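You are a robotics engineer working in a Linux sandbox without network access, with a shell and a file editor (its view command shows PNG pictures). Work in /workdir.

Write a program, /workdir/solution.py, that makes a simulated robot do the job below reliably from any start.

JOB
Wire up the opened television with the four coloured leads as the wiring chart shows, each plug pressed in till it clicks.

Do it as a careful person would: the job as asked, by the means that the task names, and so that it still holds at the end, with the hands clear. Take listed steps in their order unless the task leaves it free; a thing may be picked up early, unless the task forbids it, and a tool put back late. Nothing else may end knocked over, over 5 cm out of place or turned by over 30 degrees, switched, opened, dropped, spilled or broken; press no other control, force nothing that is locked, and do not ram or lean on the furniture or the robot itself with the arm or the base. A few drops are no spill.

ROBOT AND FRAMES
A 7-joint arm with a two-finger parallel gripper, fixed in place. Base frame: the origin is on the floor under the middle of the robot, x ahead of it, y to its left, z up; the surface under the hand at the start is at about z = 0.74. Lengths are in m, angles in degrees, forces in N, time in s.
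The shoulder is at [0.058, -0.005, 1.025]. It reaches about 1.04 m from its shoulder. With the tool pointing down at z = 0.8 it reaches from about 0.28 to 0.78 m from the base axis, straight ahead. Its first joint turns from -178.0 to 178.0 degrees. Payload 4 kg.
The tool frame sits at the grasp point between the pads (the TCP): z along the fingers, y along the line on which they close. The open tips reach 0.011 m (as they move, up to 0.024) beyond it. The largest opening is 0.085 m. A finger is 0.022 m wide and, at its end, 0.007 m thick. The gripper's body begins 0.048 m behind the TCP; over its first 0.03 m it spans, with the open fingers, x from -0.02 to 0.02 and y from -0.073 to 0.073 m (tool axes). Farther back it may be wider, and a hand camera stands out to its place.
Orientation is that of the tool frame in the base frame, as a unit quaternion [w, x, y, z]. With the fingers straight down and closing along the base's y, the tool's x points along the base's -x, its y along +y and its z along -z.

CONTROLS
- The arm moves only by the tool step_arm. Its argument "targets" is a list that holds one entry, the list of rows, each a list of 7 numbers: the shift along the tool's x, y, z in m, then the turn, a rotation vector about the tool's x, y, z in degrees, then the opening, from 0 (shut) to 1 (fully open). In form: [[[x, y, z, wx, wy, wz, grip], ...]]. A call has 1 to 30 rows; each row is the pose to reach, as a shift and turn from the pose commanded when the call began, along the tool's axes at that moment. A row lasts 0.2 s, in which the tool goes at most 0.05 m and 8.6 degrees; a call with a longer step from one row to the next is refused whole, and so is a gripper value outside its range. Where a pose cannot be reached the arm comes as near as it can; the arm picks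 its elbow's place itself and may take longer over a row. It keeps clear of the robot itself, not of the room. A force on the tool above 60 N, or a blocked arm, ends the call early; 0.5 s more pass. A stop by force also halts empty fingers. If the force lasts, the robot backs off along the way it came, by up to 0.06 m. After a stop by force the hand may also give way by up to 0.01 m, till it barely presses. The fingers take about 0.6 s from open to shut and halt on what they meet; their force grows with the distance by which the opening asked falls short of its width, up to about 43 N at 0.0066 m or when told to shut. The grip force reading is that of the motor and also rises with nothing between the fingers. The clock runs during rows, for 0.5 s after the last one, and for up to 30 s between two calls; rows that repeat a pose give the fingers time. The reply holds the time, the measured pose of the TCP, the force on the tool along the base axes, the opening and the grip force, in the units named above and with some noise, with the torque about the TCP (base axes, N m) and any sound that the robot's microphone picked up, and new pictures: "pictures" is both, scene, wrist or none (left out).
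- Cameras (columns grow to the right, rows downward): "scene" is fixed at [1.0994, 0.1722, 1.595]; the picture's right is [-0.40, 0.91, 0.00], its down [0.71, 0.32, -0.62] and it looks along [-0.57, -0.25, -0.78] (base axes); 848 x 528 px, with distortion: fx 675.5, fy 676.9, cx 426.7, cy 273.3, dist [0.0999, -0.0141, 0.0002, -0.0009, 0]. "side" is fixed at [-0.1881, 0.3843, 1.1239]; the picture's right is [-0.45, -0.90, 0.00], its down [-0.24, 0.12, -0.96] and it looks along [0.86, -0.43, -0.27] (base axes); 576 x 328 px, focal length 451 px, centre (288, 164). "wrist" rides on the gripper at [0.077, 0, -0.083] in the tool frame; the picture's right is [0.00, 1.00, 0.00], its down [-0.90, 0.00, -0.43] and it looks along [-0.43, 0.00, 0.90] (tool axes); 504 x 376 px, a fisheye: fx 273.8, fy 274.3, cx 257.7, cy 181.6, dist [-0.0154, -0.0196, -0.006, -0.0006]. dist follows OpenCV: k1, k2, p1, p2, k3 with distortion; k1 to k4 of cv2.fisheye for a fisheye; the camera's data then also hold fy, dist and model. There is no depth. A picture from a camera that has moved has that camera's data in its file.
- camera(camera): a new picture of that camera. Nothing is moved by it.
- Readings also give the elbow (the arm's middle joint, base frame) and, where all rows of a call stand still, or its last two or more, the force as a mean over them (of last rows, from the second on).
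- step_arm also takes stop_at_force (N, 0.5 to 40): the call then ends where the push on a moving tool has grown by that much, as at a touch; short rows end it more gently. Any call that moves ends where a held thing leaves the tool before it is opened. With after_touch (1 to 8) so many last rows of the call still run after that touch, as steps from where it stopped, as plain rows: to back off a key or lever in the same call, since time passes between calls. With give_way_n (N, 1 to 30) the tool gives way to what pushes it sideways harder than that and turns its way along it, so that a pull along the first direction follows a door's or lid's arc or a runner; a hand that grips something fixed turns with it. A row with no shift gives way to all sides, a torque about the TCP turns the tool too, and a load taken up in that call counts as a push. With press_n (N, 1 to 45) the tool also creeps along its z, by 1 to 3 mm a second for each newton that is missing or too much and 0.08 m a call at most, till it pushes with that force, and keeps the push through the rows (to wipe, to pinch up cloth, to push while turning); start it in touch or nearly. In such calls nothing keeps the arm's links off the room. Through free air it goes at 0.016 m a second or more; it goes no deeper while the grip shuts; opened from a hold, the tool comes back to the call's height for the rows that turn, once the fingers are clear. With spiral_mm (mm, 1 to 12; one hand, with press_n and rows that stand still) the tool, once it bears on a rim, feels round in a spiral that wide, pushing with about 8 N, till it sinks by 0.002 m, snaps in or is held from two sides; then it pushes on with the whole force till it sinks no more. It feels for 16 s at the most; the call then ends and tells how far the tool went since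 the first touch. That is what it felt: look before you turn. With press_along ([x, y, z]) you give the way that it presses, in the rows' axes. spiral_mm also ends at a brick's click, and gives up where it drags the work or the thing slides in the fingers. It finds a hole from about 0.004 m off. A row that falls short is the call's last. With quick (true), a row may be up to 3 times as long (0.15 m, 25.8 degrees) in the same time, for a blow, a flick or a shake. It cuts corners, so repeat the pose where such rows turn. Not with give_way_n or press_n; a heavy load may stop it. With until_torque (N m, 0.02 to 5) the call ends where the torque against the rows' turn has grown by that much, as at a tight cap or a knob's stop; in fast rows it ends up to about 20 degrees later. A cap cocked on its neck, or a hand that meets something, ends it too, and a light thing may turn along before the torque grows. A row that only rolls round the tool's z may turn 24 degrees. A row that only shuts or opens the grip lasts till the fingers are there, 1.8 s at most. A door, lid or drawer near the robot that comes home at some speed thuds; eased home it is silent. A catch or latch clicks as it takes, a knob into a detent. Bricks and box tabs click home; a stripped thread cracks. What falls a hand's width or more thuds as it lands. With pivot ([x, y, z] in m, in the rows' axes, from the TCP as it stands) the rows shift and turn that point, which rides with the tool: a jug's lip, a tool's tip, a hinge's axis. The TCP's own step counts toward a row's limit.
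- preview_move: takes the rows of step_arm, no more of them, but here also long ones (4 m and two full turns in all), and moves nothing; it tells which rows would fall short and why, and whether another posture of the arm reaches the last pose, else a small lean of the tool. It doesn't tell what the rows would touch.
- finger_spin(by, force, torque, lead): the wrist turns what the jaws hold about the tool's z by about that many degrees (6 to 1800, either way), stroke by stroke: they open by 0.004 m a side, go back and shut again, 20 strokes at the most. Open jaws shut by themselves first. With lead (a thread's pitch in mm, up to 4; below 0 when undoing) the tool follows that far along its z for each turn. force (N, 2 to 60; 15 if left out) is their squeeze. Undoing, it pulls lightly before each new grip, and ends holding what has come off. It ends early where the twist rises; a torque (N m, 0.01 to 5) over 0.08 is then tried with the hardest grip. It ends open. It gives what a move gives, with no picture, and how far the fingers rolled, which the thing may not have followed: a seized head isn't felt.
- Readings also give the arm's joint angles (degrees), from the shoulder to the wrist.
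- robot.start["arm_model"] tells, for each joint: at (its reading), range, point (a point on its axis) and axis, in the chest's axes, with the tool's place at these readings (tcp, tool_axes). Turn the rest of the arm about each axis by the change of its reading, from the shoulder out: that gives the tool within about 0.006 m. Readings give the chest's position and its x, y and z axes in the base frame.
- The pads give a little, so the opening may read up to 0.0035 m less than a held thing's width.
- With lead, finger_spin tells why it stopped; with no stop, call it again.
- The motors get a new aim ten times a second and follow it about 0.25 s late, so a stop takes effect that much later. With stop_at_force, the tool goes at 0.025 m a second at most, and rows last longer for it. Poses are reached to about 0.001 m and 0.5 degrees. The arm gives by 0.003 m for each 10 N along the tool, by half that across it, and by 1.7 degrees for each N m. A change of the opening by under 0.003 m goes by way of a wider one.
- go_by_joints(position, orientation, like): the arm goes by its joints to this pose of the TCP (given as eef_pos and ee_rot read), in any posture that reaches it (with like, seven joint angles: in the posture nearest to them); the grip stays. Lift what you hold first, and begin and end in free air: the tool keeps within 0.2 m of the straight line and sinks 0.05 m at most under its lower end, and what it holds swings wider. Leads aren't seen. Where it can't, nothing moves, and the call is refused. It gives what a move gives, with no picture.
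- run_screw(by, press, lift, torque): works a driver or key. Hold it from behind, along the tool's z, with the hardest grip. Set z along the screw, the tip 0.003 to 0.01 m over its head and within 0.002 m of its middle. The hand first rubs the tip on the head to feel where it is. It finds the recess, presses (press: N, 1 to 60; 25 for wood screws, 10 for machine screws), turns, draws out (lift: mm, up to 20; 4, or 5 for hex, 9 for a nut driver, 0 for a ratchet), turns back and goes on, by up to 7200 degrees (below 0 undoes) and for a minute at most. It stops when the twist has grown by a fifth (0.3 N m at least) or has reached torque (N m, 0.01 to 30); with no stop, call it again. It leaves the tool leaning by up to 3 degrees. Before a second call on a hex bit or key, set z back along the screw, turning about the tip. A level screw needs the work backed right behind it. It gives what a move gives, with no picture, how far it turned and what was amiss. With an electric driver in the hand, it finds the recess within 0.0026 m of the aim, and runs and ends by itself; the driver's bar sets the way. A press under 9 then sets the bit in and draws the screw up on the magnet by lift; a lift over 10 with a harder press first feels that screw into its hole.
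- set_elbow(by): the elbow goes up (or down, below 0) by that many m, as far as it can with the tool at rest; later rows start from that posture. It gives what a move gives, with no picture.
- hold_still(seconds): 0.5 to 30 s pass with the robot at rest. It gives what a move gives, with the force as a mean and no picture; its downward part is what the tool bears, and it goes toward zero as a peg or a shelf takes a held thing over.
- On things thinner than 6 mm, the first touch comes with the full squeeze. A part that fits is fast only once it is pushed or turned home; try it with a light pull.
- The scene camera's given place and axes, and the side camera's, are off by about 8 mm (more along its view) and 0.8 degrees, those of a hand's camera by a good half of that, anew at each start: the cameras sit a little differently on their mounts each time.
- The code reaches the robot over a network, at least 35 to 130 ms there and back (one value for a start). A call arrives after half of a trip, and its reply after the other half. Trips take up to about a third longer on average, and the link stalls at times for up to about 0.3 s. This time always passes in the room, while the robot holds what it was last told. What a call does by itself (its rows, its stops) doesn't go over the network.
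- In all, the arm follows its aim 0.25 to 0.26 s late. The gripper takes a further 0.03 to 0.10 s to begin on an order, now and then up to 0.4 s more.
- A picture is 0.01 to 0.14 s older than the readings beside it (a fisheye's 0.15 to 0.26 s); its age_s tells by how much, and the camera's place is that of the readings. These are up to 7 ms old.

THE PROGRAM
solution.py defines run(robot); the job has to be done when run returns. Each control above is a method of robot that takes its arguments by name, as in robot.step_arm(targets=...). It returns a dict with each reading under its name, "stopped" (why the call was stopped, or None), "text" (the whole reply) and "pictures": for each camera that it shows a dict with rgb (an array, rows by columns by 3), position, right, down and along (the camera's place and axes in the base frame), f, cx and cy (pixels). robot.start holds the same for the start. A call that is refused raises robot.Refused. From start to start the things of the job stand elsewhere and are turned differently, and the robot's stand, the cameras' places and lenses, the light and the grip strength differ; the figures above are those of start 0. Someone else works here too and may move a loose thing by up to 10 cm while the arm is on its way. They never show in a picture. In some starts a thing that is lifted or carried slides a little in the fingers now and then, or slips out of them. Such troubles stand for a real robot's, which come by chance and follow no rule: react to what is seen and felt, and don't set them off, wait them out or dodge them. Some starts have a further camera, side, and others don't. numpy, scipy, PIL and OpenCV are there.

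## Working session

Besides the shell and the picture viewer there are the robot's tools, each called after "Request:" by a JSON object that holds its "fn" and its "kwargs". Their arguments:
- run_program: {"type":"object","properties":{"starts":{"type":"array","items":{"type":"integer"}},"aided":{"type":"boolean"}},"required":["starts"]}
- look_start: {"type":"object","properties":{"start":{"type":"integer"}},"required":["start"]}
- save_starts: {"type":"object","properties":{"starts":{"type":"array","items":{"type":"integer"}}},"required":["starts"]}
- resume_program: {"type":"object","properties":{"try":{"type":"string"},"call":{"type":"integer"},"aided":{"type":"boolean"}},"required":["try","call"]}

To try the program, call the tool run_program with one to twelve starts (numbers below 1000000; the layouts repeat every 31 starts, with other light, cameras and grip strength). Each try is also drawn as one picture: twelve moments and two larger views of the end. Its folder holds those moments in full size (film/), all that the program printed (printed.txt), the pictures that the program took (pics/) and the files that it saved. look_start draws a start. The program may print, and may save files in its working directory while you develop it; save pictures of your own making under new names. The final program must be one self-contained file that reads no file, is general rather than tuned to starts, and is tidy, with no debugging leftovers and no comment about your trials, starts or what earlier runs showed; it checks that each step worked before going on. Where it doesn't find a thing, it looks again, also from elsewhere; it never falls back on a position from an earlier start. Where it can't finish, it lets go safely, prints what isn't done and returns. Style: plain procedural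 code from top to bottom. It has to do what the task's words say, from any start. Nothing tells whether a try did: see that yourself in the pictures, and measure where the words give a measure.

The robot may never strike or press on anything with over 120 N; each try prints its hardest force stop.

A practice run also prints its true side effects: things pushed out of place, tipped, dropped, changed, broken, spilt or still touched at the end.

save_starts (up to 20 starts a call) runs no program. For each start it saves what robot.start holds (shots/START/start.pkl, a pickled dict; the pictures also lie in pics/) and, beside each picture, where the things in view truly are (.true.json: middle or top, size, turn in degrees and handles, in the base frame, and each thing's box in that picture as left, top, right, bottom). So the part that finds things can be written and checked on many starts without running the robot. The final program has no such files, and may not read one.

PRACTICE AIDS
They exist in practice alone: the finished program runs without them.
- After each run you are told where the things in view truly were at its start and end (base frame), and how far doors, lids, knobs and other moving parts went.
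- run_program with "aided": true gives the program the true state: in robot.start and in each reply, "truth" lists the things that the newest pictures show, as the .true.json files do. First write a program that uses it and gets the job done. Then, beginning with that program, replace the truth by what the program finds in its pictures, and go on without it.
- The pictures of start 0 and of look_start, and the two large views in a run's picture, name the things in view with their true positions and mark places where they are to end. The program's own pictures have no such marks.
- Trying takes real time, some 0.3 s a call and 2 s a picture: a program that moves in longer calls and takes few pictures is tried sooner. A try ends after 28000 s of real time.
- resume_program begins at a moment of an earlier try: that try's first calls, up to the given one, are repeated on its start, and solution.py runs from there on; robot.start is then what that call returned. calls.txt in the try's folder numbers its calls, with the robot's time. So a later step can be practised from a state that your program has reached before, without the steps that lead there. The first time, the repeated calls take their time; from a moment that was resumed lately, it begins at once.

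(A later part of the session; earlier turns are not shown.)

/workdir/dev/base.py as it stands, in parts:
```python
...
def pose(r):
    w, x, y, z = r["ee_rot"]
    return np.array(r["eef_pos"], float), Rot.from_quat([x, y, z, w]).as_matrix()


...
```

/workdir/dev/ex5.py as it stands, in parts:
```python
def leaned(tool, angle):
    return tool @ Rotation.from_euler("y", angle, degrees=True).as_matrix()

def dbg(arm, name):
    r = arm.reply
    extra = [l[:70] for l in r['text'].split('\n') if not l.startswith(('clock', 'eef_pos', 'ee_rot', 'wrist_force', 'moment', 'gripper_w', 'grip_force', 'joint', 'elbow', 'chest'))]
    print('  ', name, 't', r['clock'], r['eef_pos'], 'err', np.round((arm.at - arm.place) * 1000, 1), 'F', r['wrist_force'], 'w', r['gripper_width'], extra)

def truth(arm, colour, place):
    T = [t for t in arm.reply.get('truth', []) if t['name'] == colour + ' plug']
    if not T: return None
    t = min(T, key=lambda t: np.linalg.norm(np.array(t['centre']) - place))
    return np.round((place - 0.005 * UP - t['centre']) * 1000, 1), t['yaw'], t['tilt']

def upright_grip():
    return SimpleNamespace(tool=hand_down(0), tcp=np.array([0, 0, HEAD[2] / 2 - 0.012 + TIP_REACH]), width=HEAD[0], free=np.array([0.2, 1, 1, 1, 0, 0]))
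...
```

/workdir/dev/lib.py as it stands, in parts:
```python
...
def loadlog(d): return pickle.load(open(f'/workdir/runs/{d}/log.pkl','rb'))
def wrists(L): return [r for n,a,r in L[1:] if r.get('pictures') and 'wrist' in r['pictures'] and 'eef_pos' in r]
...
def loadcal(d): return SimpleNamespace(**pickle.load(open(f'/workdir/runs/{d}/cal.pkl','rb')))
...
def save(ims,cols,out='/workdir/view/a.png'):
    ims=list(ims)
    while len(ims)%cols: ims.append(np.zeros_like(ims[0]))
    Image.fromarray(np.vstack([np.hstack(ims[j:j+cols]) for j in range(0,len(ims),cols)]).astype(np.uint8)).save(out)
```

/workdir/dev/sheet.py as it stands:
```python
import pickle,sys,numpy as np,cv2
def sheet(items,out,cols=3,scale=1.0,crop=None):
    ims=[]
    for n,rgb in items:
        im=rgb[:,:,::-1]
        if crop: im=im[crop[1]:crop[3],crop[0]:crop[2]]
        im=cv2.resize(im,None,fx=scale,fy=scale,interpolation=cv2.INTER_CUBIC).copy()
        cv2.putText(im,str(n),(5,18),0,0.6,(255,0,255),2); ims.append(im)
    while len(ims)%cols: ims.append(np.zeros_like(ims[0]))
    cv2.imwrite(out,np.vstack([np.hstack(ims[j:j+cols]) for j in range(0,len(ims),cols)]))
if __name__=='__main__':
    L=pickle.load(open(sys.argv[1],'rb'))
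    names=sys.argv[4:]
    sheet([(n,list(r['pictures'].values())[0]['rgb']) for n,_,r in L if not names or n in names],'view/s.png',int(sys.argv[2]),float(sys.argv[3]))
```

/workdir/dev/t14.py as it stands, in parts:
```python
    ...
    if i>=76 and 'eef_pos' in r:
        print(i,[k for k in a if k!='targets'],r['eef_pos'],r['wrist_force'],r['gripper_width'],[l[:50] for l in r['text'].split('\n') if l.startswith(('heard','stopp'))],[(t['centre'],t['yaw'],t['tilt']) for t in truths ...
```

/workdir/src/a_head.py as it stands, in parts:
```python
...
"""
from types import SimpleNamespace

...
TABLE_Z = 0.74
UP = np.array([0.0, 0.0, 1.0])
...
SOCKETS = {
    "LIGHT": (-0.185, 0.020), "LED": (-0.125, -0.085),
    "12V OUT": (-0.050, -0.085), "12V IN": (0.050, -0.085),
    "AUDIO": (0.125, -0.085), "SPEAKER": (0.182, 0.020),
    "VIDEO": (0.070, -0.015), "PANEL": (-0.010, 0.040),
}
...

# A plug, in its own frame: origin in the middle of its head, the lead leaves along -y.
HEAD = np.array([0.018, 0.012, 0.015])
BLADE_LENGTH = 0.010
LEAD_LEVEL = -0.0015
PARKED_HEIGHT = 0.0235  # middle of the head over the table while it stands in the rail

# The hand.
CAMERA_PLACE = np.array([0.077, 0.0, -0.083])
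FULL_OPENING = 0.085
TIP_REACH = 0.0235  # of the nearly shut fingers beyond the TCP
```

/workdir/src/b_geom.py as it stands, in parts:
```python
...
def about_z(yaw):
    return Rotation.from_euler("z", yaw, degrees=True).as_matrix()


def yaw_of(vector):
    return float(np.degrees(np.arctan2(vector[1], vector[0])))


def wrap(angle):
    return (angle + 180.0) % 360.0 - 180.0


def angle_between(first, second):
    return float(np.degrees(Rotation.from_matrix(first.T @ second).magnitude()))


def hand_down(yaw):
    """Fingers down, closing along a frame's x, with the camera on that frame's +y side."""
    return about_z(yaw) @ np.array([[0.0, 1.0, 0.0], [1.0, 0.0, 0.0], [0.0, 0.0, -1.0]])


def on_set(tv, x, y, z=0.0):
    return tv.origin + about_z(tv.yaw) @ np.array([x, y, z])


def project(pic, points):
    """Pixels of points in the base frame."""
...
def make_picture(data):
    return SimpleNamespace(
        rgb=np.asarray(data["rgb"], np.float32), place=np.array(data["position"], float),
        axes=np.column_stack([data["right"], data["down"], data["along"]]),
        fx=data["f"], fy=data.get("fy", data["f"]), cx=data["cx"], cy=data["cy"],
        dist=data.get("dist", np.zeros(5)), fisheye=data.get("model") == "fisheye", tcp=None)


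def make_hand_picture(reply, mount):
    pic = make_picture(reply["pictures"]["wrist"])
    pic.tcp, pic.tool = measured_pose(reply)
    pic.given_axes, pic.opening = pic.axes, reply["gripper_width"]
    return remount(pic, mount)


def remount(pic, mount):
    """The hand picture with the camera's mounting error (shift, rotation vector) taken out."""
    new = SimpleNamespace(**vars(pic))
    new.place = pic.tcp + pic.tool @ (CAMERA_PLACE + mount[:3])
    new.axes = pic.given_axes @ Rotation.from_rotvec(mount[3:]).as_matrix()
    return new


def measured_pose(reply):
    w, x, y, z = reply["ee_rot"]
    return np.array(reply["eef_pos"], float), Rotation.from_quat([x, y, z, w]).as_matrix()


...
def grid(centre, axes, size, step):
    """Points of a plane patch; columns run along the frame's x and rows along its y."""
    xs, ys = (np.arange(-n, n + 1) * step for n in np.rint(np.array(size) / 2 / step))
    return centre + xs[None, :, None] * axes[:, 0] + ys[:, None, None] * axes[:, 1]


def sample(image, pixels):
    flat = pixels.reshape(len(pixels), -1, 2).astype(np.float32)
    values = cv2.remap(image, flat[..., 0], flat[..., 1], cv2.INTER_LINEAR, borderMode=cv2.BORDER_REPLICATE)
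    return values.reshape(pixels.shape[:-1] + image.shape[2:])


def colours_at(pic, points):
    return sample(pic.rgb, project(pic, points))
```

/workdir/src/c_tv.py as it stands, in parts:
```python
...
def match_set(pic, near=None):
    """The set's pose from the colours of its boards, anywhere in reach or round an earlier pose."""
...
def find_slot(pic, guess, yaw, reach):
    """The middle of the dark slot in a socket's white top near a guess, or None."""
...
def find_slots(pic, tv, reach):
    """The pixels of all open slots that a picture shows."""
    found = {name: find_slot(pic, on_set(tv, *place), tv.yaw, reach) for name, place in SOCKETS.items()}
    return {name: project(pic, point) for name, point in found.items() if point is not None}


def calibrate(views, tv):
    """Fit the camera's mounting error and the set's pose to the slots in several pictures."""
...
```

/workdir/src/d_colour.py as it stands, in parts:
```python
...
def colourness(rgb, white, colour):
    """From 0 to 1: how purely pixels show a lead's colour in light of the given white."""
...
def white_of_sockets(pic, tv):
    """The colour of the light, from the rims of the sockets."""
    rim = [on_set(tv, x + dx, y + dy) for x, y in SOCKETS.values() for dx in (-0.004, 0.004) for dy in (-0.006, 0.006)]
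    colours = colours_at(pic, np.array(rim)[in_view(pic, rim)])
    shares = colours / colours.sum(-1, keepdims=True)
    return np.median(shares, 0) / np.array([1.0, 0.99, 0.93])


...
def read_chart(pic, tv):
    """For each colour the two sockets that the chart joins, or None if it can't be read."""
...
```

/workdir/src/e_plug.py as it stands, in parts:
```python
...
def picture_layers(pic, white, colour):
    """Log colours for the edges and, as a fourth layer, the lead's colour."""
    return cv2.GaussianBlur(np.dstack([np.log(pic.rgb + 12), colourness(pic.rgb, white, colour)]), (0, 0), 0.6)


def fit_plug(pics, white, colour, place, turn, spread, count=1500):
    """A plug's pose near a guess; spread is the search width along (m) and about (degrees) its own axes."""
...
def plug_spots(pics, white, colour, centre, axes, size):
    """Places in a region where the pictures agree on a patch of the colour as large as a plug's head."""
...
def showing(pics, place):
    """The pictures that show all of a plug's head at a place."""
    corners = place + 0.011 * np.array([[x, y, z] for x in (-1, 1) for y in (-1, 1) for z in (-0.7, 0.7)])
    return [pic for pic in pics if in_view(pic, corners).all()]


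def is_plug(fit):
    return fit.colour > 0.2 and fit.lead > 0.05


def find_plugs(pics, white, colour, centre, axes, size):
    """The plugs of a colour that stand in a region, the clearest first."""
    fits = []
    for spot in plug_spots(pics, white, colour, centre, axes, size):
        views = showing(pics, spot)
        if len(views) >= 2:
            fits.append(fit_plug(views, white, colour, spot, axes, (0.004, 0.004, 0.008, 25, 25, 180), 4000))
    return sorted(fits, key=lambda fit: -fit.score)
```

```bash
cd /workdir && python3 - <<'E'
s=open('src/a_head.py').read()
a=s.index('# A plug, in its own frame')
s=s[:a]+'''# A plug, in its own frame: origin in the middle of its head, the lead leaves along -y.
HEAD = np.array([0.018, 0.012, 0.015])
BLADE = np.array([0.011, 0.003, 0.010])  # width and thickness at its tip, length
LEAD_LEVEL = -0.0015
TIP_LEVEL = -HEAD[2] / 2 - BLADE[2]

# The hand.
CAMERA_PLACE = np.array([0.077, 0.0, -0.083])
FULL_OPENING = 0.085
TIP_REACH = 0.0235  # of the nearly shut fingers beyond the TCP
ARM_GIVE = 0.0004  # m for each N along the tool

# Heights over the sockets' tops.
TRAVEL_HEIGHT = 0.07  # of the TCP with an empty hand
CARRY_HEIGHT = 0.045  # of a carried plug's head
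'''
open('src/a_head.py','w').write(s)

s=open('src/b_geom.py').read()
s=s.replace('''def on_set(''','''def leaned(tool, angle):
    """The tool turned about its closing line; above 0 the camera's side rises."""
    return tool @ Rotation.from_euler("y", angle, degrees=True).as_matrix()


def level_part(vector):
    flat = vector * (1, 1, 0)
    return flat / np.linalg.norm(flat)


def at_height(place, z):
    return np.array([place[0], place[1], z])


def on_set(''')
open('src/b_geom.py','w').write(s)

s=open('src/e_plug.py').read()
a=s.index('def is_plug')
s=s[:a]+'''def is_plug(fit):
    return fit.colour > 0.17 and fit.lead > 0.25


def find_plugs(pics, white, colour, centre, axes, size):
    """The plugs of a colour that stand in a region, the clearest first."""
    fits = [fit_plug(showing(pics, spot), white, colour, spot, axes, (0.004, 0.004, 0.008, 25, 25, 180), 4000)
            for spot in plug_spots(pics, white, colour, centre, axes, size) if len(showing(pics, spot)) >= 2]
    return sorted(filter(is_plug, fits), key=lambda fit: -fit.score)


def fit_held_plug(pic, white, colour, place, turn, closing):
    """A held plug's slide and tilt between the pads, from the edges that run from pad to pad.

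    closing is the plug's own axis between the pads. The result is in the plug's expected frame.
    """
    across = np.cross(UP, closing) * np.sign(np.cross(UP, closing) @ turn.T @ (pic.place - place))
    half, tip = np.abs(across) @ HEAD / 2, np.abs(across) @ BLADE / 2
    corners = np.array([[tip, TIP_LEVEL], [half, -HEAD[2] / 2], [half, HEAD[2] / 2], [-half, HEAD[2] / 2]])

    # The picture's rows through the plug, boiled down to one profile.
    middle = project(pic, place)[0]
    width = 0.3 * (np.abs(closing) @ HEAD) * pic.fx / np.linalg.norm(place - pic.place)
    rows = np.arange(0, pic.rgb.shape[0] - 1, 0.25)
    pixels = np.stack(np.meshgrid(middle + np.linspace(-width, width, 13), rows), -1)
    profile = np.median(sample(picture_layers(pic, white, colour), pixels), 1)
    steps = np.sqrt(np.linalg.norm(np.roll(profile, 3, 0) - np.roll(profile, -3, 0), axis=1))
    total = np.cumsum(profile[:, 3])

    slides = np.arange(-0.008, 0.0081, 0.0004)
    side, rise, tilt = (a.reshape(-1, 1) for a in np.meshgrid(slides, slides, np.radians(np.arange(-36, 37, 1.5))))
    sides = side + np.cos(tilt) * corners[:, 0] - np.sin(tilt) * corners[:, 1]
    rises = rise + np.sin(tilt) * corners[:, 0] + np.cos(tilt) * corners[:, 1]
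    row = project(pic, place + (sides[..., None] * across + rises[..., None] * UP) @ turn.T)[..., 1]
    step = np.interp(row, rows, steps)
    first, last = row[:, 1:].min(1), row[:, 1:].max(1)

    def mean_colour(start, end):
        return (np.interp(end, rows, total) - np.interp(start, rows, total)) / (4 * (end - start))

    inside = mean_colour(first, last)
    outside = (mean_colour(first - 5, first) + mean_colour(last, last + 5)) / 2
    oddness = np.hypot(np.hypot(side, rise) / 0.004, tilt / 0.25)[:, 0]
    blade = np.where(row[:, 0] < first - 1.5, np.minimum(step[:, 0], 0.4), 0.25)
    best = np.argmax(step[:, 1:] @ (1, 1, 1) + 0.5 * blade + 2 * (inside - outside) - 0.1 * oddness)
    return SimpleNamespace(
        shift=side[best] * across + rise[best] * UP, colour=inside[best] - outside[best],
        turn=Rotation.from_rotvec(tilt[best] * np.cross(across, UP)).as_matrix())
'''
open('src/e_plug.py','w').write(s)
E
cat > src/f_move.py <<'E'


# ---------------------------------------------------------------- moving the arm

def make_arm(robot):
    """The arm's record: place and tool are the commanded pose, at and turned the measured one."""
    start, model = robot.start, robot.start["arm_model"]
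    joints = np.array(model["point"])
    arm = SimpleNamespace(
        robot=robot, opening=FULL_OPENING, mount=np.zeros(6), sounds=[],
        shoulder=start["chest position"] + joints[1] @ start["chest axes"],
        span=np.linalg.norm(joints[3] - joints[1]) + np.linalg.norm(joints[5] - joints[3]),
        hand_length=np.linalg.norm(joints[5] - model["tcp"]))
    take_reply(arm, start)
    adopt_measured_pose(arm)
    return arm


def take_reply(arm, reply):
    arm.reply = reply
    arm.at, arm.turned = measured_pose(reply)
    for line in reply["text"].splitlines():
        if line.startswith("heard"):
            arm.sounds += re.findall("snap|click|pop", line)


def adopt_measured_pose(arm):
    arm.place, arm.tool = arm.at, arm.turned


def reaches(arm, place, tool):
    """Whether the wrist can be where a pose needs it, with the last joint well within its range."""
    wrist = place - arm.hand_length * tool[:, 2] - arm.shoulder
    roll = wrap(yaw_of(tool[:, 0]) - yaw_of(wrist))
    return 0.34 * arm.span < np.linalg.norm(wrist) < arm.span - 0.005 and abs(roll) < 150


def within_reach(arm, place, tool):
    """The nearest place at the same height that the arm reaches with some ease."""
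    wrist = place - arm.hand_length * tool[:, 2] - arm.shoulder
    radius = np.hypot(wrist[0], wrist[1])
    widest = np.sqrt((arm.span - 0.02) ** 2 - wrist[2] ** 2)
    return place + level_part(wrist) * (np.clip(radius, 0.36 * arm.span, widest) - radius)


def path_rows(start, waypoints, stride):
    """Poses along straight legs, at most a stride apart, easing in and out."""
    poses, (p0, r0) = [], start
    for p1, r1 in waypoints:
        turn = Rotation.from_matrix(r0.T @ r1).as_rotvec()
        even = max(np.linalg.norm(p1 - p0) / stride, np.degrees(np.linalg.norm(turn)) / 8.0)
        count = int(max(1, np.ceil(1.25 * even)))
        for k in range(1, count + 1):
            s = k / count - 0.25 * np.sin(2 * np.pi * k / count) / (2 * np.pi)
            poses.append((p0 + s * (p1 - p0), r0 @ Rotation.from_rotvec(s * turn).as_matrix()))
        p0, r0 = p1, r1
    return poses


def send(arm, poses, **options):
    rows = [[*(arm.tool.T @ (place - arm.place)).tolist(),
             *Rotation.from_matrix(arm.tool.T @ tool).as_rotvec(degrees=True).tolist(),
             arm.opening / FULL_OPENING] for place, tool in poses]
    take_reply(arm, arm.robot.step_arm(targets=[rows], **options))
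    arm.place, arm.tool = poses[-1]
    if arm.reply["stopped"]:
        adopt_measured_pose(arm)


def stay(arm, rows=1, **options):
    send(arm, [(arm.place, arm.tool)] * rows, **options)


def follow(arm, waypoints, stride=0.04, hold=0, **options):
    """Go through (place, orientation) waypoints; tells whether the arm got to the last one."""
    poses = path_rows((arm.place, arm.tool), waypoints, stride)
    poses += poses[-1:] * hold
    for first in range(0, len(poses), 30):
        send(arm, poses[first:first + 30], **(options if first + 30 >= len(poses) else {}))
        if arm.reply["stopped"]:
            return False
    astray = np.linalg.norm(arm.at - arm.place) > 0.0025 or angle_between(arm.turned, arm.tool) > 1.5
    if astray and np.linalg.norm(arm.reply["wrist_force"]) < 3:
        adopt_measured_pose(arm)
    return True


def move(arm, place, tool=None, **options):
    return follow(arm, [(place, arm.tool if tool is None else tool)], **options)


def settle(arm, place, tool):
    """Take out what is left of the error at a pose in free air."""
    for _ in range(2):
        if np.linalg.norm(arm.at - place) > 0.0008:
            adopt_measured_pose(arm)
            move(arm, place, tool, hold=1)


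def set_opening(arm, opening):
    arm.opening = opening
    stay(arm, 2)


def route(arm, place, tool, height):
    """Waypoints to a pose that go across no lower than a height."""
    ends = [(arm.place, arm.tool), (place, tool)]
    return [(at_height(p, height), r) for p, r in ends if p[2] < height - 0.002] + [(place, tool)]


def look(arm, waypoints, stride=0.04):
    """Go through waypoints, come to rest and take a picture with the hand camera."""
    if not follow(arm, waypoints, stride, hold=2, pictures="wrist"):
        stay(arm, 2, pictures="wrist")
    return make_hand_picture(arm.reply, arm.mount)


def go_by_joints(arm, place, tool):
    """Go to a pose with the elbow up; tells whether the arm could."""
    x, y, z, w = Rotation.from_matrix(tool).as_quat()
    heading = yaw_of(place - arm.shoulder)
    like = [heading, 25, 0, 80, 0, 75, wrap(yaw_of(tool[:, 0]) - heading)]
    try:
        take_reply(arm, arm.robot.go_by_joints(position=place.tolist(), orientation=[w, x, y, z], like=like))
    except arm.robot.Refused:
        return False
    adopt_measured_pose(arm)
    return not arm.reply["stopped"]
E
sed -i 's/^from types import SimpleNamespace/import re\nfrom types import SimpleNamespace/' src/a_head.py
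cat > src/g_look.py <<'E'


# ---------------------------------------------------------------- getting to know the bench

def fixed_pictures(arm):
    """New pictures from the fixed cameras that this robot has."""
    names = [name for name in ("scene", "side") if name in arm.robot.start["pictures"]]
    return [make_picture(arm.robot.camera(camera=name)["pictures"][name]) for name in names]


def find_set(arm):
    """The set's rough pose from the fixed cameras, or from the hand's while it swings aside; or None."""
    pics = fixed_pictures(arm)
    for swing in (35, -70, 35, None):
        for pic in pics:
            tv = match_set(pic)
            if tv.score > 0.5:
                return tv
        if swing:
            place = within_reach(arm, at_height(about_z(swing) @ arm.place, 1.15), about_z(swing) @ arm.tool)
            pics = [look(arm, route(arm, place, about_z(swing) @ arm.tool, 1.15))] + fixed_pictures(arm)
    return None


def outward_turn(arm, place, yaw):
    """The quarter turn from a frame's yaw that puts the hand's camera on the side away from the robot."""
    return -90 * np.sign((place - arm.shoulder) @ about_z(yaw)[:, 0])


def find_wiring(arm, tv):
    """Read the chart behind the set, from several places if need be; or None."""
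    for x, y, z, lean in ((0, 0.04, 0.21, 45), (0.08, 0, 0.2, 50), (-0.08, 0, 0.2, 50), (0, -0.06, 0.16, 58)):
        tool = leaned(hand_down(tv.yaw + 180), -lean)
        wiring = read_chart(look(arm, [(within_reach(arm, on_set(tv, x, y, z), tool), tool)]), tv)
        if wiring:
            return wiring
    return next(filter(None, (read_chart(pic, tv) for pic in fixed_pictures(arm))), None)


def study_bench(arm):
    """Find the set, read the chart and calibrate the hand's camera on the sockets; or None."""
    move(arm, within_reach(arm, at_height(arm.place, max(arm.place[2], 1.05)), arm.tool))
    tv = find_set(arm)
    if tv is None:
        return None
    facing_chart = hand_down(tv.yaw + 180)
    if not go_by_joints(arm, within_reach(arm, on_set(tv, 0, -0.04, 0.27), facing_chart), facing_chart):
        return None
    wiring = find_wiring(arm, tv)
    sideways = leaned(hand_down(tv.yaw + outward_turn(arm, tv.origin, tv.yaw)), 25)
    poses = [(on_set(tv, 0, -0.02, 0.17), facing_chart),
             (on_set(tv, 0, -0.04, 0.17) - 0.03 * level_part(sideways[:, 0]), sideways),
             (on_set(tv, 0, -0.02, 0.15), hand_down(tv.yaw))]
    views = []
    for place, tool in poses:
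        pic = look(arm, [(within_reach(arm, place, tool), tool)])
        tv = match_set(pic, tv)
        views.append((pic, find_slots(pic, tv, 0.008)))
    if wiring is None or min(len(slots) for _, slots in views) < 4:
        return None
    mount, tv, misfit = calibrate(views, tv)
    if misfit > 0.8:
        return None
    arm.mount = mount
    return SimpleNamespace(tv=tv, white=white_of_sockets(remount(pic, mount), tv), wiring=wiring,
                           loose={colour: [] for colour in wiring}, seated=set())


def look_from(arm, bench, place, tool):
    """A picture from as near to a pose as the arm gets, keeping over everything on the bench."""
    height = bench.tv.origin[2] + TRAVEL_HEIGHT
    place = within_reach(arm, at_height(place, max(place[2], height)), tool)
    return look(arm, route(arm, place, tool, height))


def look_along(arm, bench, y, height):
    """Pictures from four places along the set, beginning at the nearer end."""
    places = [on_set(bench.tv, x, y - CAMERA_PLACE[0], height) for x in (-0.17, -0.06, 0.05, 0.16)]
    if np.linalg.norm(places[0] - arm.place) > np.linalg.norm(places[-1] - arm.place):
        places.reverse()
    return [look_from(arm, bench, place, hand_down(bench.tv.yaw)) for place in places]


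def check_set(arm, bench):
    """Look at the whole set and follow it if it has been moved; gives the picture, or None if it is gone."""
    for y, height in ((-0.02, 0.15), (-0.02, 0.15), (-0.06, 0.24), (0.0, 0.2)):
        pic = look_from(arm, bench, on_set(bench.tv, 0, y, height), hand_down(bench.tv.yaw))
        seen = match_set(pic, bench.tv)
        if seen.score < 0.5:
            continue
        if np.linalg.norm(seen.origin - bench.tv.origin) < 0.004 and abs(wrap(seen.yaw - bench.tv.yaw)) < 2:
            return pic
        bench.tv = seen
    return None


def seat_of(bench, name):
    """Where the middle of a plug's head is when it is home in a socket."""
    return on_set(bench.tv, *SOCKETS[name], HEAD[2] / 2)


def open_sockets(bench, colour):
    return [name for name in bench.wiring[colour] if name not in bench.seated]


def search_plugs(arm, bench, colours):
    """Look over the rail and then over the set, till the loose plugs of these colours are all found."""
    for colour in colours:
        bench.loose[colour] = []
    for y, height in ((-0.14, 0.13), (0.0, 0.13), (-0.07, 0.1), (-0.23, 0.13), (0.08, 0.13)):
        missing = [c for c in colours if len(bench.loose[c]) < len(open_sockets(bench, c))]
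        if not missing:
            return
        pics = look_along(arm, bench, y, height)
        for colour in missing:
            loose = bench.loose[colour]
            for fit in find_plugs(pics, bench.white, colour, on_set(bench.tv, 0, y - 0.06),
                                  about_z(bench.tv.yaw), (0.84, 0.26)):
                known = [seat_of(bench, name) for name in bench.seated] + [plug.place for plug in loose]
                if all(np.linalg.norm(fit.place - place) > 0.014 for place in known):
                    loose.append(fit)
            loose.sort(key=lambda fit: -fit.score)
            del loose[len(open_sockets(bench, colour)):]


def take_loose_plug(arm, bench, colour, name):
    """Strike the plug for a socket off the list: of two, the one that keeps the lead uncrossed; or None."""
    if not bench.loose[colour]:
        search_plugs(arm, bench, [colour])
    loose = bench.loose[colour]
    loose.sort(key=lambda plug: plug.place @ about_z(bench.tv.yaw)[:, 0])
    leftmost = name == min(bench.wiring[colour], key=lambda other: SOCKETS[other][0])
    return loose.pop(0 if leftmost else -1) if loose else None
E
cat > src/h_work.py <<'E'


# ---------------------------------------------------------------- picking a plug up

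def grips(arm, plug, shift):
    """Ways to hold a plug, as the hand's pose in the plug's frame; shift moves the pads across it.

    The hand stands upright on the narrow faces. Where it can't reach like that, it leans and
    holds the broad faces above the lead.
    """
    found = [SimpleNamespace(tool=hand_down(0), tcp=np.array([0, shift, HEAD[2] / 2 - 0.0105 + TIP_REACH]),
                             width=HEAD[0])]
    for lean in (25, 37, -20):
        tool = leaned(hand_down(outward_turn(arm, plug.place, yaw_of(plug.turn[:, 0]))), lean)
        tcp = LEAD_LEVEL * UP + tool @ [0.0015 * np.sign(lean) + shift, 0, -0.0045 - TIP_REACH]
        found.append(SimpleNamespace(tool=tool, tcp=tcp, width=HEAD[1]))
    return found


def hand_for(grip, place, turn):
    """The hand's pose that puts a gripped plug at a pose."""
    return place + turn @ grip.tcp, turn @ grip.tool


def held_pose(arm, grip):
    turn = arm.turned @ grip.tool.T
    return arm.at - turn @ grip.tcp, turn


def squeezed(plug, grip):
    """A plug's orientation once level pads have shut on it."""
    closing = plug.turn @ grip.tool[:, 1]
    return Rotation.from_rotvec(np.cross(closing, level_part(closing))).as_matrix() @ plug.turn


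def choose_grip(arm, bench, plug, name, shift):
    """The first grip with which the arm reaches both the plug and its socket, or None."""
    height = bench.tv.origin[2] + CARRY_HEIGHT + 0.01
    for grip in grips(arm, plug, shift):
        poses = [(plug.place, squeezed(plug, grip)), (seat_of(bench, name), about_z(bench.tv.yaw))]
        if all(reaches(arm, *hand_for(grip, at_height(place, z), turn))
               for place, turn in poses for z in (place[2], height)):
            return grip
    return None


def holds(arm, grip):
    return abs(arm.reply["gripper_width"] - grip.width) < 0.003


def let_go(arm, bench, width):
    """Open the fingers a little and rise straight up."""
    set_opening(arm, width + 0.014)
    move(arm, at_height(arm.place, max(arm.place[2] + 0.02, bench.tv.origin[2] + TRAVEL_HEIGHT)), stride=0.02)


def pick_up(arm, bench, colour, name, plug, shift):
    """Look at a plug closely and grip it; gives the grip, or None."""
    grip = choose_grip(arm, bench, plug, name, shift)
    if grip is None:
        return None
    arm.opening = grip.width + 0.014
    tcp, tool = hand_for(grip, plug.place, about_z(yaw_of(plug.turn[:, 0])))
    pics = [look_from(arm, bench, tcp + 0.05 * UP - 0.03 * level_part(tool[:, 0]) + side * tool[:, 1], tool)
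            for side in (-0.05, 0.05)]
    plug = fit_plug(pics, bench.white, colour, plug.place, plug.turn, (0.007, 0.007, 0.007, 20, 20, 25), 3000)
    grip = choose_grip(arm, bench, plug, name, shift)
    if grip is None or not is_plug(plug):
        return None

    arm.opening = grip.width + 0.014
    tcp, tool = hand_for(grip, plug.place, squeezed(plug, grip))
    pics.append(look(arm, route(arm, tcp + 0.025 * UP, tool, bench.tv.origin[2] + TRAVEL_HEIGHT), 0.03))
    plug = fit_plug(pics, bench.white, colour, plug.place, plug.turn, (0.002, 0.002, 0.003, 10, 10, 8))
    if not is_plug(plug):
        return None

    turn = squeezed(plug, grip)
    tcp, tool = hand_for(grip, plug.place, turn)
    move(arm, tcp + 0.017 * UP, tool, hold=1)
    settle(arm, tcp + 0.017 * UP, tool)
    move(arm, arm.place - 0.017 * UP, stride=0.005, stop_at_force=5)
    if arm.at[2] - tcp[2] < 0.27 * grip.width:
        set_opening(arm, 0.0)
        if holds(arm, grip):
            offset, closing = turn.T @ (arm.at - tcp), grip.tool[:, 1]
            grip.tcp = grip.tcp + offset - closing * (offset @ closing)
            return grip
    let_go(arm, bench, grip.width)
    return None


# ---------------------------------------------------------------- pressing it home

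def clicked(arm, since):
    """Whether the last thing heard since a count of sounds was a latch taking."""
    return arm.sounds[since:][-1:] in (["snap"], ["click"])


def ease_off(arm):
    """Take the push off what the hand bears on."""
    send(arm, [(arm.at, arm.tool)])


def allow_for_slip(arm, bench, colour, grip, pic):
    """Correct the grip by what a picture shows; tells whether the plug is still held well enough."""
    held = fit_held_plug(pic, bench.white, colour, *held_pose(arm, grip), grip.tool[:, 1])
    if held.colour < 0.1:
        return False
    if np.linalg.norm(held.shift + (held.turn[:, 2] - UP) * TIP_LEVEL) > 0.001:
        grip.tcp, grip.tool = held.turn.T @ (grip.tcp - held.shift), held.turn.T @ grip.tool
    return True


def bring_to_socket(arm, bench, colour, name, grip):
    """Carry the plug up to its socket and look at both; gives the slot's place, or None."""
    for _ in range(2):
        slot, height = on_set(bench.tv, *SOCKETS[name]), bench.tv.origin[2] + CARRY_HEIGHT
        tcp, tool = hand_for(grip, at_height(slot, height), about_z(bench.tv.yaw))
        tcp = tcp - 0.4 * (0.055 + 0.04 * tool[2, 0]) * level_part(tool[:, 0])
        pic = look(arm, route(arm, tcp, tool, tcp[2]), 0.025)
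        if not holds(arm, grip) or not allow_for_slip(arm, bench, colour, grip, pic):
            return None
        slot = find_slot(pic, slot, bench.tv.yaw, 0.007)
        if slot is not None:
            return slot
        if check_set(arm, bench) is None or not holds(arm, grip):
            return None
    return None


def press_on_head(arm, bench, head):
    """Press a plug that stands in its slot home with the shut fingertips; tells whether it is home."""
    quarter = outward_turn(arm, head, bench.tv.yaw)
    tools = [hand_down(bench.tv.yaw)] + [leaned(hand_down(bench.tv.yaw + quarter), lean) for lean in (15, 30, -15)]
    tool = next((tool for tool in tools if reaches(arm, head + 0.05 * UP, tool)), tools[-2])
    lowest = tool @ [-0.011 * np.clip(10 * tool[2, 0], -1, 1), 0, TIP_REACH]
    touching = head + HEAD[2] / 2 * UP - lowest
    arm.opening = 0.0
    follow(arm, route(arm, touching + 0.008 * UP, tool, bench.tv.origin[2] + TRAVEL_HEIGHT), 0.02, hold=1)
    settle(arm, touching + 0.008 * UP, tool)
    since, travel = len(arm.sounds), arm.at[2] + lowest[2] - bench.tv.origin[2] - HEAD[2] + 0.008
    move(arm, arm.place - travel * UP, stride=0.002, stop_at_force=20)
    gap = arm.at[2] + lowest[2] - bench.tv.origin[2] - HEAD[2]
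    move(arm, at_height(arm.place, bench.tv.origin[2] + TRAVEL_HEIGHT), stride=0.02)
    return clicked(arm, since) or -0.002 < gap < 0.0015


def put_down(arm, bench, grip):
    """Stand the held plug on what is under it, and let go."""
    if arm.reply["gripper_width"] > 0.003:
        drop = held_pose(arm, grip)[0][2] + TIP_LEVEL - TABLE_Z
        move(arm, arm.place - drop * UP, stride=0.006, stop_at_force=3)
    let_go(arm, bench, grip.width)


def plug_in(arm, bench, colour, name, grip):
    """Put the held plug into its socket and let go; tells whether it clicked home."""
    for spiral in (3, 5, 7):
        slot = bring_to_socket(arm, bench, colour, name, grip)
        if slot is None:
            break
        over = hand_for(grip, slot + (0.004 - TIP_LEVEL) * UP, about_z(bench.tv.yaw))
        if not follow(arm, [(over[0] + 0.012 * UP, over[1]), over], 0.015, hold=1):
            break
        settle(arm, *over)
        since = len(arm.sounds)

        def gap():
            return held_pose(arm, grip)[0][2] - HEAD[2] / 2 - slot[2]

        move(arm, arm.place - (BLADE[2] + 0.012) * UP, stride=0.002, stop_at_force=20)
        if not clicked(arm, since) and holds(arm, grip) and gap() > 0.002:
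            ease_off(arm)
            stay(arm, 3, press_n=25, spiral_mm=spiral, press_along=(arm.tool.T @ -UP).tolist())
            arm.place, arm.tool = arm.at - ARM_GIVE * max(arm.reply["wrist_force"][2], 0) * UP, arm.turned
        ease_off(arm)
        if not holds(arm, grip):
            break
        if clicked(arm, since) or gap() < 0.005:
            let_go(arm, bench, grip.width)
            return clicked(arm, since) or press_on_head(arm, bench, slot + (HEAD[2] / 2 + 0.005) * UP)
    put_down(arm, bench, grip)
    return False


# ---------------------------------------------------------------- the job

def lead_over_socket(pic, bench, name, own_colour):
    """Where another lead lies across a socket's top, as points in the socket's frame."""
    points = grid(np.zeros(3), np.eye(3), (0.019, 0.014), 0.001).reshape(-1, 3)
    rgb = colours_at(pic, on_set(bench.tv, *SOCKETS[name]) + points @ about_z(bench.tv.yaw).T)
    others = [colour for colour in bench.wiring if colour != own_colour and len(open_sockets(bench, colour)) < 2]
    covered = np.zeros(len(points), bool)
    for colour in others:
        covered |= colourness(rgb[None], bench.white, colour)[0] > 0.4
    return points[covered]


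def sweep_socket(arm, bench, name, points, back):
    """Brush a lead off a socket with the shut fingertips, over the nearer edge or else back."""
    middle = points.mean(0)
    way = np.linalg.svd((points - middle)[:, :2])[2][1]
    way = about_z(bench.tv.yaw) @ np.r_[way, 0] * (1 if (way @ middle[:2] > 0) != back else -1)
    tcp, tool = on_set(bench.tv, *SOCKETS[name], TIP_REACH + 0.001), hand_down(bench.tv.yaw)
    start, height = tcp - 0.022 * way, bench.tv.origin[2] + TRAVEL_HEIGHT
    if reaches(arm, start, tool) and reaches(arm, tcp + 0.015 * way, tool):
        arm.opening = 0.0
        follow(arm, route(arm, start + 0.02 * UP, tool, height), hold=1)
        settle(arm, start + 0.02 * UP, tool)
        move(arm, arm.place - 0.02 * UP, stride=0.005, stop_at_force=4)
        move(arm, arm.place + 0.037 * way, stride=0.005, stop_at_force=5)
        move(arm, at_height(arm.place, height), stride=0.02)


def connect(arm, bench, colour, name):
    """Get one plug home, picking it up anew when it is missed or lost; tells whether it is."""
    failed_picks = 0
    for _ in range(8):
        for back in (False, True, False, None):
            pic = check_set(arm, bench)
            if pic is None:
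                return False
            points = lead_over_socket(pic, bench, name, colour)
            if len(points) < 12 or back is None:
                break
            sweep_socket(arm, bench, name, points, back)
        plug = take_loose_plug(arm, bench, colour, name)
        if plug is None:
            return False
        grip = pick_up(arm, bench, colour, name, plug, (0, 0, -0.007, 0.007)[failed_picks % 4])
        failed_picks = failed_picks + 1 if grip is None else 0
        if grip is not None and plug_in(arm, bench, colour, name, grip):
            return True
        bench.loose[colour] = []
    return False


def check_plugs(arm, bench):
    """See that the plugs are still home: press down any that may stand proud, strike off any that are out."""
    if check_set(arm, bench) is None:
        return
    popped, arm.sounds = "pop" in arm.sounds, []
    pics = look_along(arm, bench, 0.03, 0.12)
    for colour, names in bench.wiring.items():
        for name in bench.seated.intersection(names):
            seat = seat_of(bench, name)
            fit = fit_plug(showing(pics, seat) or pics, bench.white, colour, seat + 0.004 * UP,
                           about_z(bench.tv.yaw), (0.005, 0.005, 0.007, 10, 10, 10))
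            aside, proud = np.linalg.norm((fit.place - seat)[:2]), fit.place[2] - seat[2]
            home = fit.colour > 0.15 and aside < 0.005 and proud < 0.008
            if home and (popped or proud > 0.003):
                home = press_on_head(arm, bench, fit.place)
            if not home:
                bench.seated.remove(name)
                bench.loose[colour] = []


def working_order(wiring):
    """Middle leads before outer ones and back before front, so that none is dragged across another."""
    def lead_rank(colour):
        x, y = np.mean([SOCKETS[name] for name in wiring[colour]], 0)
        return abs(x) > 0.1, -y, -x

    return [(colour, name) for colour in sorted(wiring, key=lead_rank)
            for name in sorted(wiring[colour], key=lambda name: (SOCKETS[name][1], -SOCKETS[name][0]))]


def run(robot):
    arm = make_arm(robot)
    bench = study_bench(arm) or study_bench(arm) or study_bench(arm)
    if bench is None:
        print("Not done: the television or its chart could not be made out; nothing is wired.")
        return
    search_plugs(arm, bench, list(bench.wiring))
    jobs = working_order(bench.wiring)
    for _ in range(3):
        for colour, name in jobs:
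            if name not in bench.seated and connect(arm, bench, colour, name):
                bench.seated.add(name)
        check_plugs(arm, bench)
        if len(bench.seated) == len(jobs):
            break

    move(arm, within_reach(arm, at_height(arm.place, bench.tv.origin[2] + 0.2), arm.tool))
    missing = [f"{colour} at {name}" for colour, name in jobs if name not in bench.seated]
    print("Not done: " + ", ".join(missing) + "." if missing else "All four leads are plugged in as the chart shows.")
E
cat > dev/t15.py <<'E'
exec(open('/workdir/dev/lib.py').read())
# held fit on runs 006/007: expected pose = truth, so the result should be ~0 (tilt from truth)
for d in ['007_start%d'%s for s in (1,2,3,4,6,7)]:
    L=loadlog(d); c=loadcal(d)
    for r in wrists(L):
        if 0.008<r['gripper_width']<0.02:
            pic=make_hand_picture(r,c.mount)
            t=min([t for t in r['truth'] if t['name'].endswith('plug')],key=lambda t:np.linalg.norm(t['centre']-pic.tcp))
            colour=t['name'].split()[0]; turn=about_z(t['yaw']); closing=np.array([1.,0,0]) if r['gripper_width']>0.015 else np.array([0,1.,0])
            out=[]
            for e,tl in (((0,0),0),((3,0),0),((0,-3),10),((-2,-3),-12)):
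                across=np.cross(UP,closing)
                tn=turn@Rotation.from_rotvec(closing*tl,degrees=True).as_matrix()
                pl=np.array(t['centre'])+0.005*UP+turn@(across*e[0]+UP*e[1])/1000
                h=fit_held_plug(pic,c.white,colour,pl,tn,closing)
                P=pl+tn@h.shift; R=tn@h.turn
                tip=turn.T@(P+R[:,2]*TIP_LEVEL-(np.array(t['centre'])-0.0125*UP))*1000
                out.append('tip %4.1f %4.1f tilt %3.0f'%(tip@across,tip[2],Rotation.from_matrix(turn.T@R).as_rotvec(degrees=True)@closing))
            print(d[4:],colour.ljust(6),'w',r['gripper_width'],'T',t['tilt'],'c%.2f'%h.colour,' | '.join(out))
E
python3 dev/t15.py
```

```text
start1 blue   w 0.018 T 0 c0.41 tip -0.4  0.0 tilt   0 | tip -1.0 -0.8 tilt   0 | tip -0.4 -2.5 tilt   7 | tip -1.2 -1.1 tilt   0
start1 yellow w 0.018 T 0 c0.54 tip -1.2 -1.2 tilt   0 | tip -2.2 -2.4 tilt   0 | tip -3.0 -3.1 tilt  -1 | tip -2.3 -2.5 tilt   0
start2 red    w 0.0185 T 2 c0.54 tip  0.2 -1.5 tilt   6 | tip -0.4 -2.3 tilt   6 | tip -1.1 -3.0 tilt   6 | tip -0.5 -2.4 tilt   6
start2 yellow w 0.0182 T 1 c0.48 tip -1.4 -2.3 tilt   5 | tip -1.2 -1.9 tilt   5 | tip -1.0 -1.7 tilt   4 | tip -1.2 -2.0 tilt   5
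start3 blue   w 0.0178 T 1 c0.43 tip -0.9 -3.1 tilt   7 | tip -1.5 -3.9 tilt   7 | tip -1.1 -3.0 tilt   7 | tip -1.6 -4.1 tilt   7
start3 red    w 0.0179 T 1 c0.48 tip -0.9 -4.3 tilt   7 | tip -0.7 -3.9 tilt   7 | tip -1.3 -4.3 tilt   7 | tip -1.4 -4.9 tilt   7
start4 yellow w 0.018 T 2 c0.53 tip -0.6 -2.3 tilt   6 | tip  0.0 -1.5 tilt   6 | tip -0.4 -2.5 tilt   7 | tip -1.0 -2.7 tilt   6
start6 blue   w 0.0181 T 0 c0.41 tip  1.0 -1.1 tilt   6 | tip  0.8 -1.5 tilt   6 | tip -0.0 -2.4 tilt   5 | tip  0.5 -1.8 tilt   6
start6 orange w 0.0117 T 1 c0.38 tip  0.6 -1.9 tilt   6 | tip  0.4 -2.7 tilt   6 | tip  0.1 -3.2 tilt   6 | tip -6.4  4.1 tilt -15
start7 blue   w 0.018 T 0 c0.43 tip -0.8  0.8 tilt   0 | tip -0.6  1.2 tilt   0 | tip -0.8 -2.2 tilt   7 | tip -1.3 -2.3 tilt   6
start7 red    w 0.0182 T 0 c0.51 tip  3.3  7.6 tilt   1 | tip  2.7  6.8 tilt   1 | tip -0.9 -0.1 tilt   4 | tip -0.9 -0.4 tilt   5
start7 orange w 0.0182 T 2 c0.41 tip -0.2  0.1 tilt   5 | tip -0.8 -0.7 tilt   5 | tip -0.7 -0.9 tilt   5 | tip -1.0 -0.8 tilt   5
```

```bash
cd /workdir && cat > dev/t16.py <<'E'
exec(open('/workdir/dev/lib.py').read())
ims=[]
for d in ['007_start%d'%s for s in (1,2,3,4,6,7)]:
    L=loadlog(d); c=loadcal(d)
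    for r in wrists(L):
        if 0.008<r['gripper_width']<0.02:
            pic=make_hand_picture(r,c.mount)
            t=min([t for t in r['truth'] if t['name'].endswith('plug')],key=lambda t:np.linalg.norm(t['centre']-pic.tcp))
            turn=about_z(t['yaw']); pl=np.array(t['centre'])+0.005*UP
            closing=np.array([1.,0,0]) if r['gripper_width']>0.015 else np.array([0,1.,0])
            across=np.cross(UP,closing); across*=np.sign(across@turn.T@(pic.place-pl))
            half=abs(across)@HEAD/2; tip=abs(across)@BLADE/2
            cs=np.array([[tip, TIP_LEVEL], [half, -HEAD[2] / 2], [half, HEAD[2] / 2], [-half, HEAD[2] / 2]])
            px=project(pic,pl+(cs[:,:1]*across+cs[:,1:]*UP)@turn.T)
            u,v=project(pic,pl); S=6
            M=np.array([[S,0,-S*(u-30)],[0,S,-S*(v-32)]],float)
            im=cv2.warpAffine((255*(pic.rgb/255)**0.6).astype(np.uint8),M,(360,360),flags=cv2.INTER_CUBIC)
            for p in px:
                q=M@np.r_[p,1]; cv2.line(im,(int(q[0])-25,int(round(q[1]))),(int(q[0])+25,int(round(q[1]))),(0,255,255),1)
            ims.append(im)
save(ims,4)
E
python3 dev/t16.py
```

```text
(no output)
```

View /workdir/view/a.png

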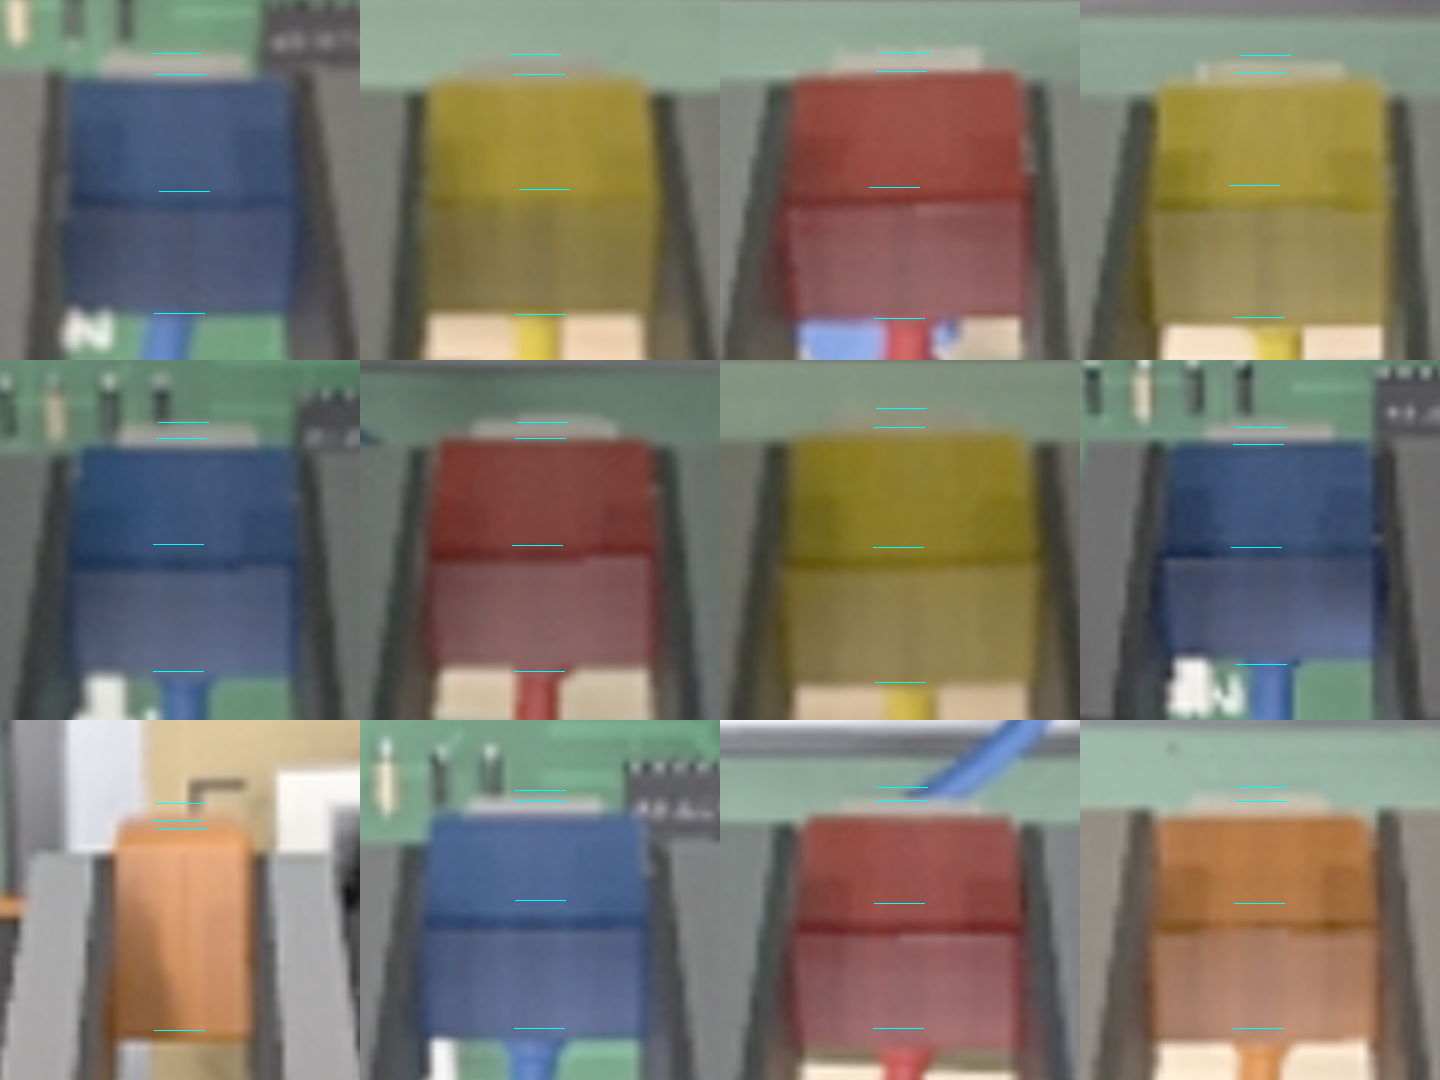

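```bash
cd /workdir && python3 - <<'E'
s=open('src/e_plug.py').read()
a=s.index('def fit_held_plug')
s=s[:a]+'''def fit_held_plug(pic, white, colour, place, turn, closing):
    """A held plug's slide and tilt between the pads, from the edges that run from pad to pad.

    closing is the plug's own axis between the pads. The result is in the plug's expected frame.
    """
    across = np.cross(UP, closing) * np.sign(np.cross(UP, closing) @ turn.T @ (pic.place - place))
    half, top = np.abs(across) @ HEAD / 2 - BEVEL / 4, HEAD[2] / 2 - BEVEL / 4
    corners = np.array([[np.abs(across) @ BLADE / 2, TIP_LEVEL], [half, -top], [half - BEVEL, top], [-half, top]])

    # The picture's rows through the plug, boiled down to one profile.
    middle = project(pic, place)[0]
    width = 0.35 * (np.abs(closing) @ HEAD) * pic.fx / np.linalg.norm(place - pic.place)
    rows = np.arange(0, pic.rgb.shape[0] - 1, 0.25)
    pixels = np.stack(np.meshgrid(middle + np.linspace(-width, width, 15), rows), -1)
    profile = np.median(sample(picture_layers(pic, white, colour), pixels), 1)
    change = np.roll(profile, -4, 0) - np.roll(profile, 4, 0)
    edges, total = np.sqrt(np.linalg.norm(change[:, :3], axis=1)), np.cumsum(profile[:, 3]) / 4

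    def mean_colour(start, end):
        return (np.interp(end, rows, total) - np.interp(start, rows, total)) / (end - start)

    slides = np.arange(-0.008, 0.0081, 0.0004)
    side, rise, tilt = (a.reshape(-1, 1) for a in np.meshgrid(slides, slides, np.radians(np.arange(-36, 37, 1.5))))
    sides = side + np.cos(tilt) * corners[:, 0] - np.sin(tilt) * corners[:, 1]
    rises = rise + np.sin(tilt) * corners[:, 0] + np.cos(tilt) * corners[:, 1]
    tip, low, ridge, far = project(pic, place + (sides[..., None] * across + rises[..., None] * UP) @ turn.T)[..., 1].T
    near = np.minimum(low, ridge)
    outline = np.interp(near, rows, change[:, 3]) - np.interp(far, rows, change[:, 3])
    filling = mean_colour(near, far) - (mean_colour(near - 5, near) + mean_colour(far, far + 5)) / 2
    inner = (np.where(ridge > near + 4, np.minimum(np.interp(ridge, rows, edges), 0.5), 0.25)
             + 0.5 * np.where(tip < near - 2, np.minimum(np.interp(tip, rows, edges), 0.4), 0.25))
    oddness = np.hypot(np.hypot(side, rise) / 0.003, tilt / 0.25)[:, 0]
    best = np.argmax(1.5 * outline + 2 * filling + inner - 0.1 * oddness)
    return SimpleNamespace(
        shift=side[best] * across + rise[best] * UP, colour=filling[best],
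        turn=Rotation.from_rotvec(tilt[best] * np.cross(across, UP)).as_matrix())
'''
open('src/e_plug.py','w').write(s)
s=open('src/a_head.py').read()
s=s.replace("LEAD_LEVEL =","BEVEL = 0.0008\nLEAD_LEVEL =")
open('src/a_head.py','w').write(s)
E
python3 dev/t15.py
```

```text
start1 blue   w 0.018 T 0 c0.40 tip -1.4  0.5 tilt  -4 | tip -0.8  1.3 tilt  -4 | tip -1.6 -3.0 tilt   4 | tip -1.4 -2.5 tilt   3
start1 yellow w 0.018 T 0 c0.55 tip -0.1  0.4 tilt  -2 | tip  2.2  2.4 tilt   0 | tip -0.7 -0.2 tilt  -2 | tip -1.3 -1.2 tilt  -2
start2 red    w 0.0185 T 2 c0.52 tip -1.7 -0.8 tilt  -3 | tip -0.8  1.3 tilt  -5 | tip -1.8 -2.6 tilt   1 | tip -1.9 -2.9 tilt   2
start2 yellow w 0.0182 T 1 c0.58 tip  1.3  2.0 tilt   2 | tip  4.4  4.1 tilt   6 | tip  3.9  3.1 tilt   7 | tip  4.1  3.6 tilt   6
start3 blue   w 0.0178 T 1 c0.43 tip -0.3  0.0 tilt   2 | tip -0.1  0.4 tilt   2 | tip -0.1 -1.6 tilt   7 | tip -0.3 -1.6 tilt   6
start3 red    w 0.0179 T 1 c0.47 tip -0.9 -0.4 tilt  -3 | tip -0.7  0.0 tilt  -3 | tip -0.8 -2.9 tilt   4 | tip -1.1 -3.0 tilt   3
start4 yellow w 0.018 T 2 c0.56 tip  1.3  0.8 tilt   3 | tip  1.5  1.6 tilt   2 | tip  0.7 -0.2 tilt   4 | tip  1.4  1.0 tilt   3
start6 blue   w 0.0181 T 0 c0.41 tip  1.3  0.0 tilt   3 | tip  1.5  0.8 tilt   2 | tip  1.3 -0.9 tilt   5 | tip  0.6 -0.9 tilt   3
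start6 orange w 0.0117 T 1 c0.00 tip  0.9  5.2 tilt   3 | tip  1.1  6.0 tilt   3 | tip  1.1  4.7 tilt   4 | tip -3.1 -2.0 tilt  -1
start7 blue   w 0.018 T 0 c0.43 tip  0.5  1.2 tilt   3 | tip  1.1  2.8 tilt   1 | tip  0.0 -0.4 tilt   5 | tip -0.6 -0.9 tilt   5
start7 red    w 0.0182 T 0 c0.50 tip  0.1  2.0 tilt   1 | tip  0.7  2.8 tilt   1 | tip -1.2 -0.5 tilt   4 | tip -0.4  0.3 tilt   5
start7 orange w 0.0182 T 2 c0.43 tip  1.8  2.9 tilt   5 | tip  2.3  4.0 tilt   3 | tip  1.5  2.4 tilt   4 | tip  1.2  2.0 tilt   5
```

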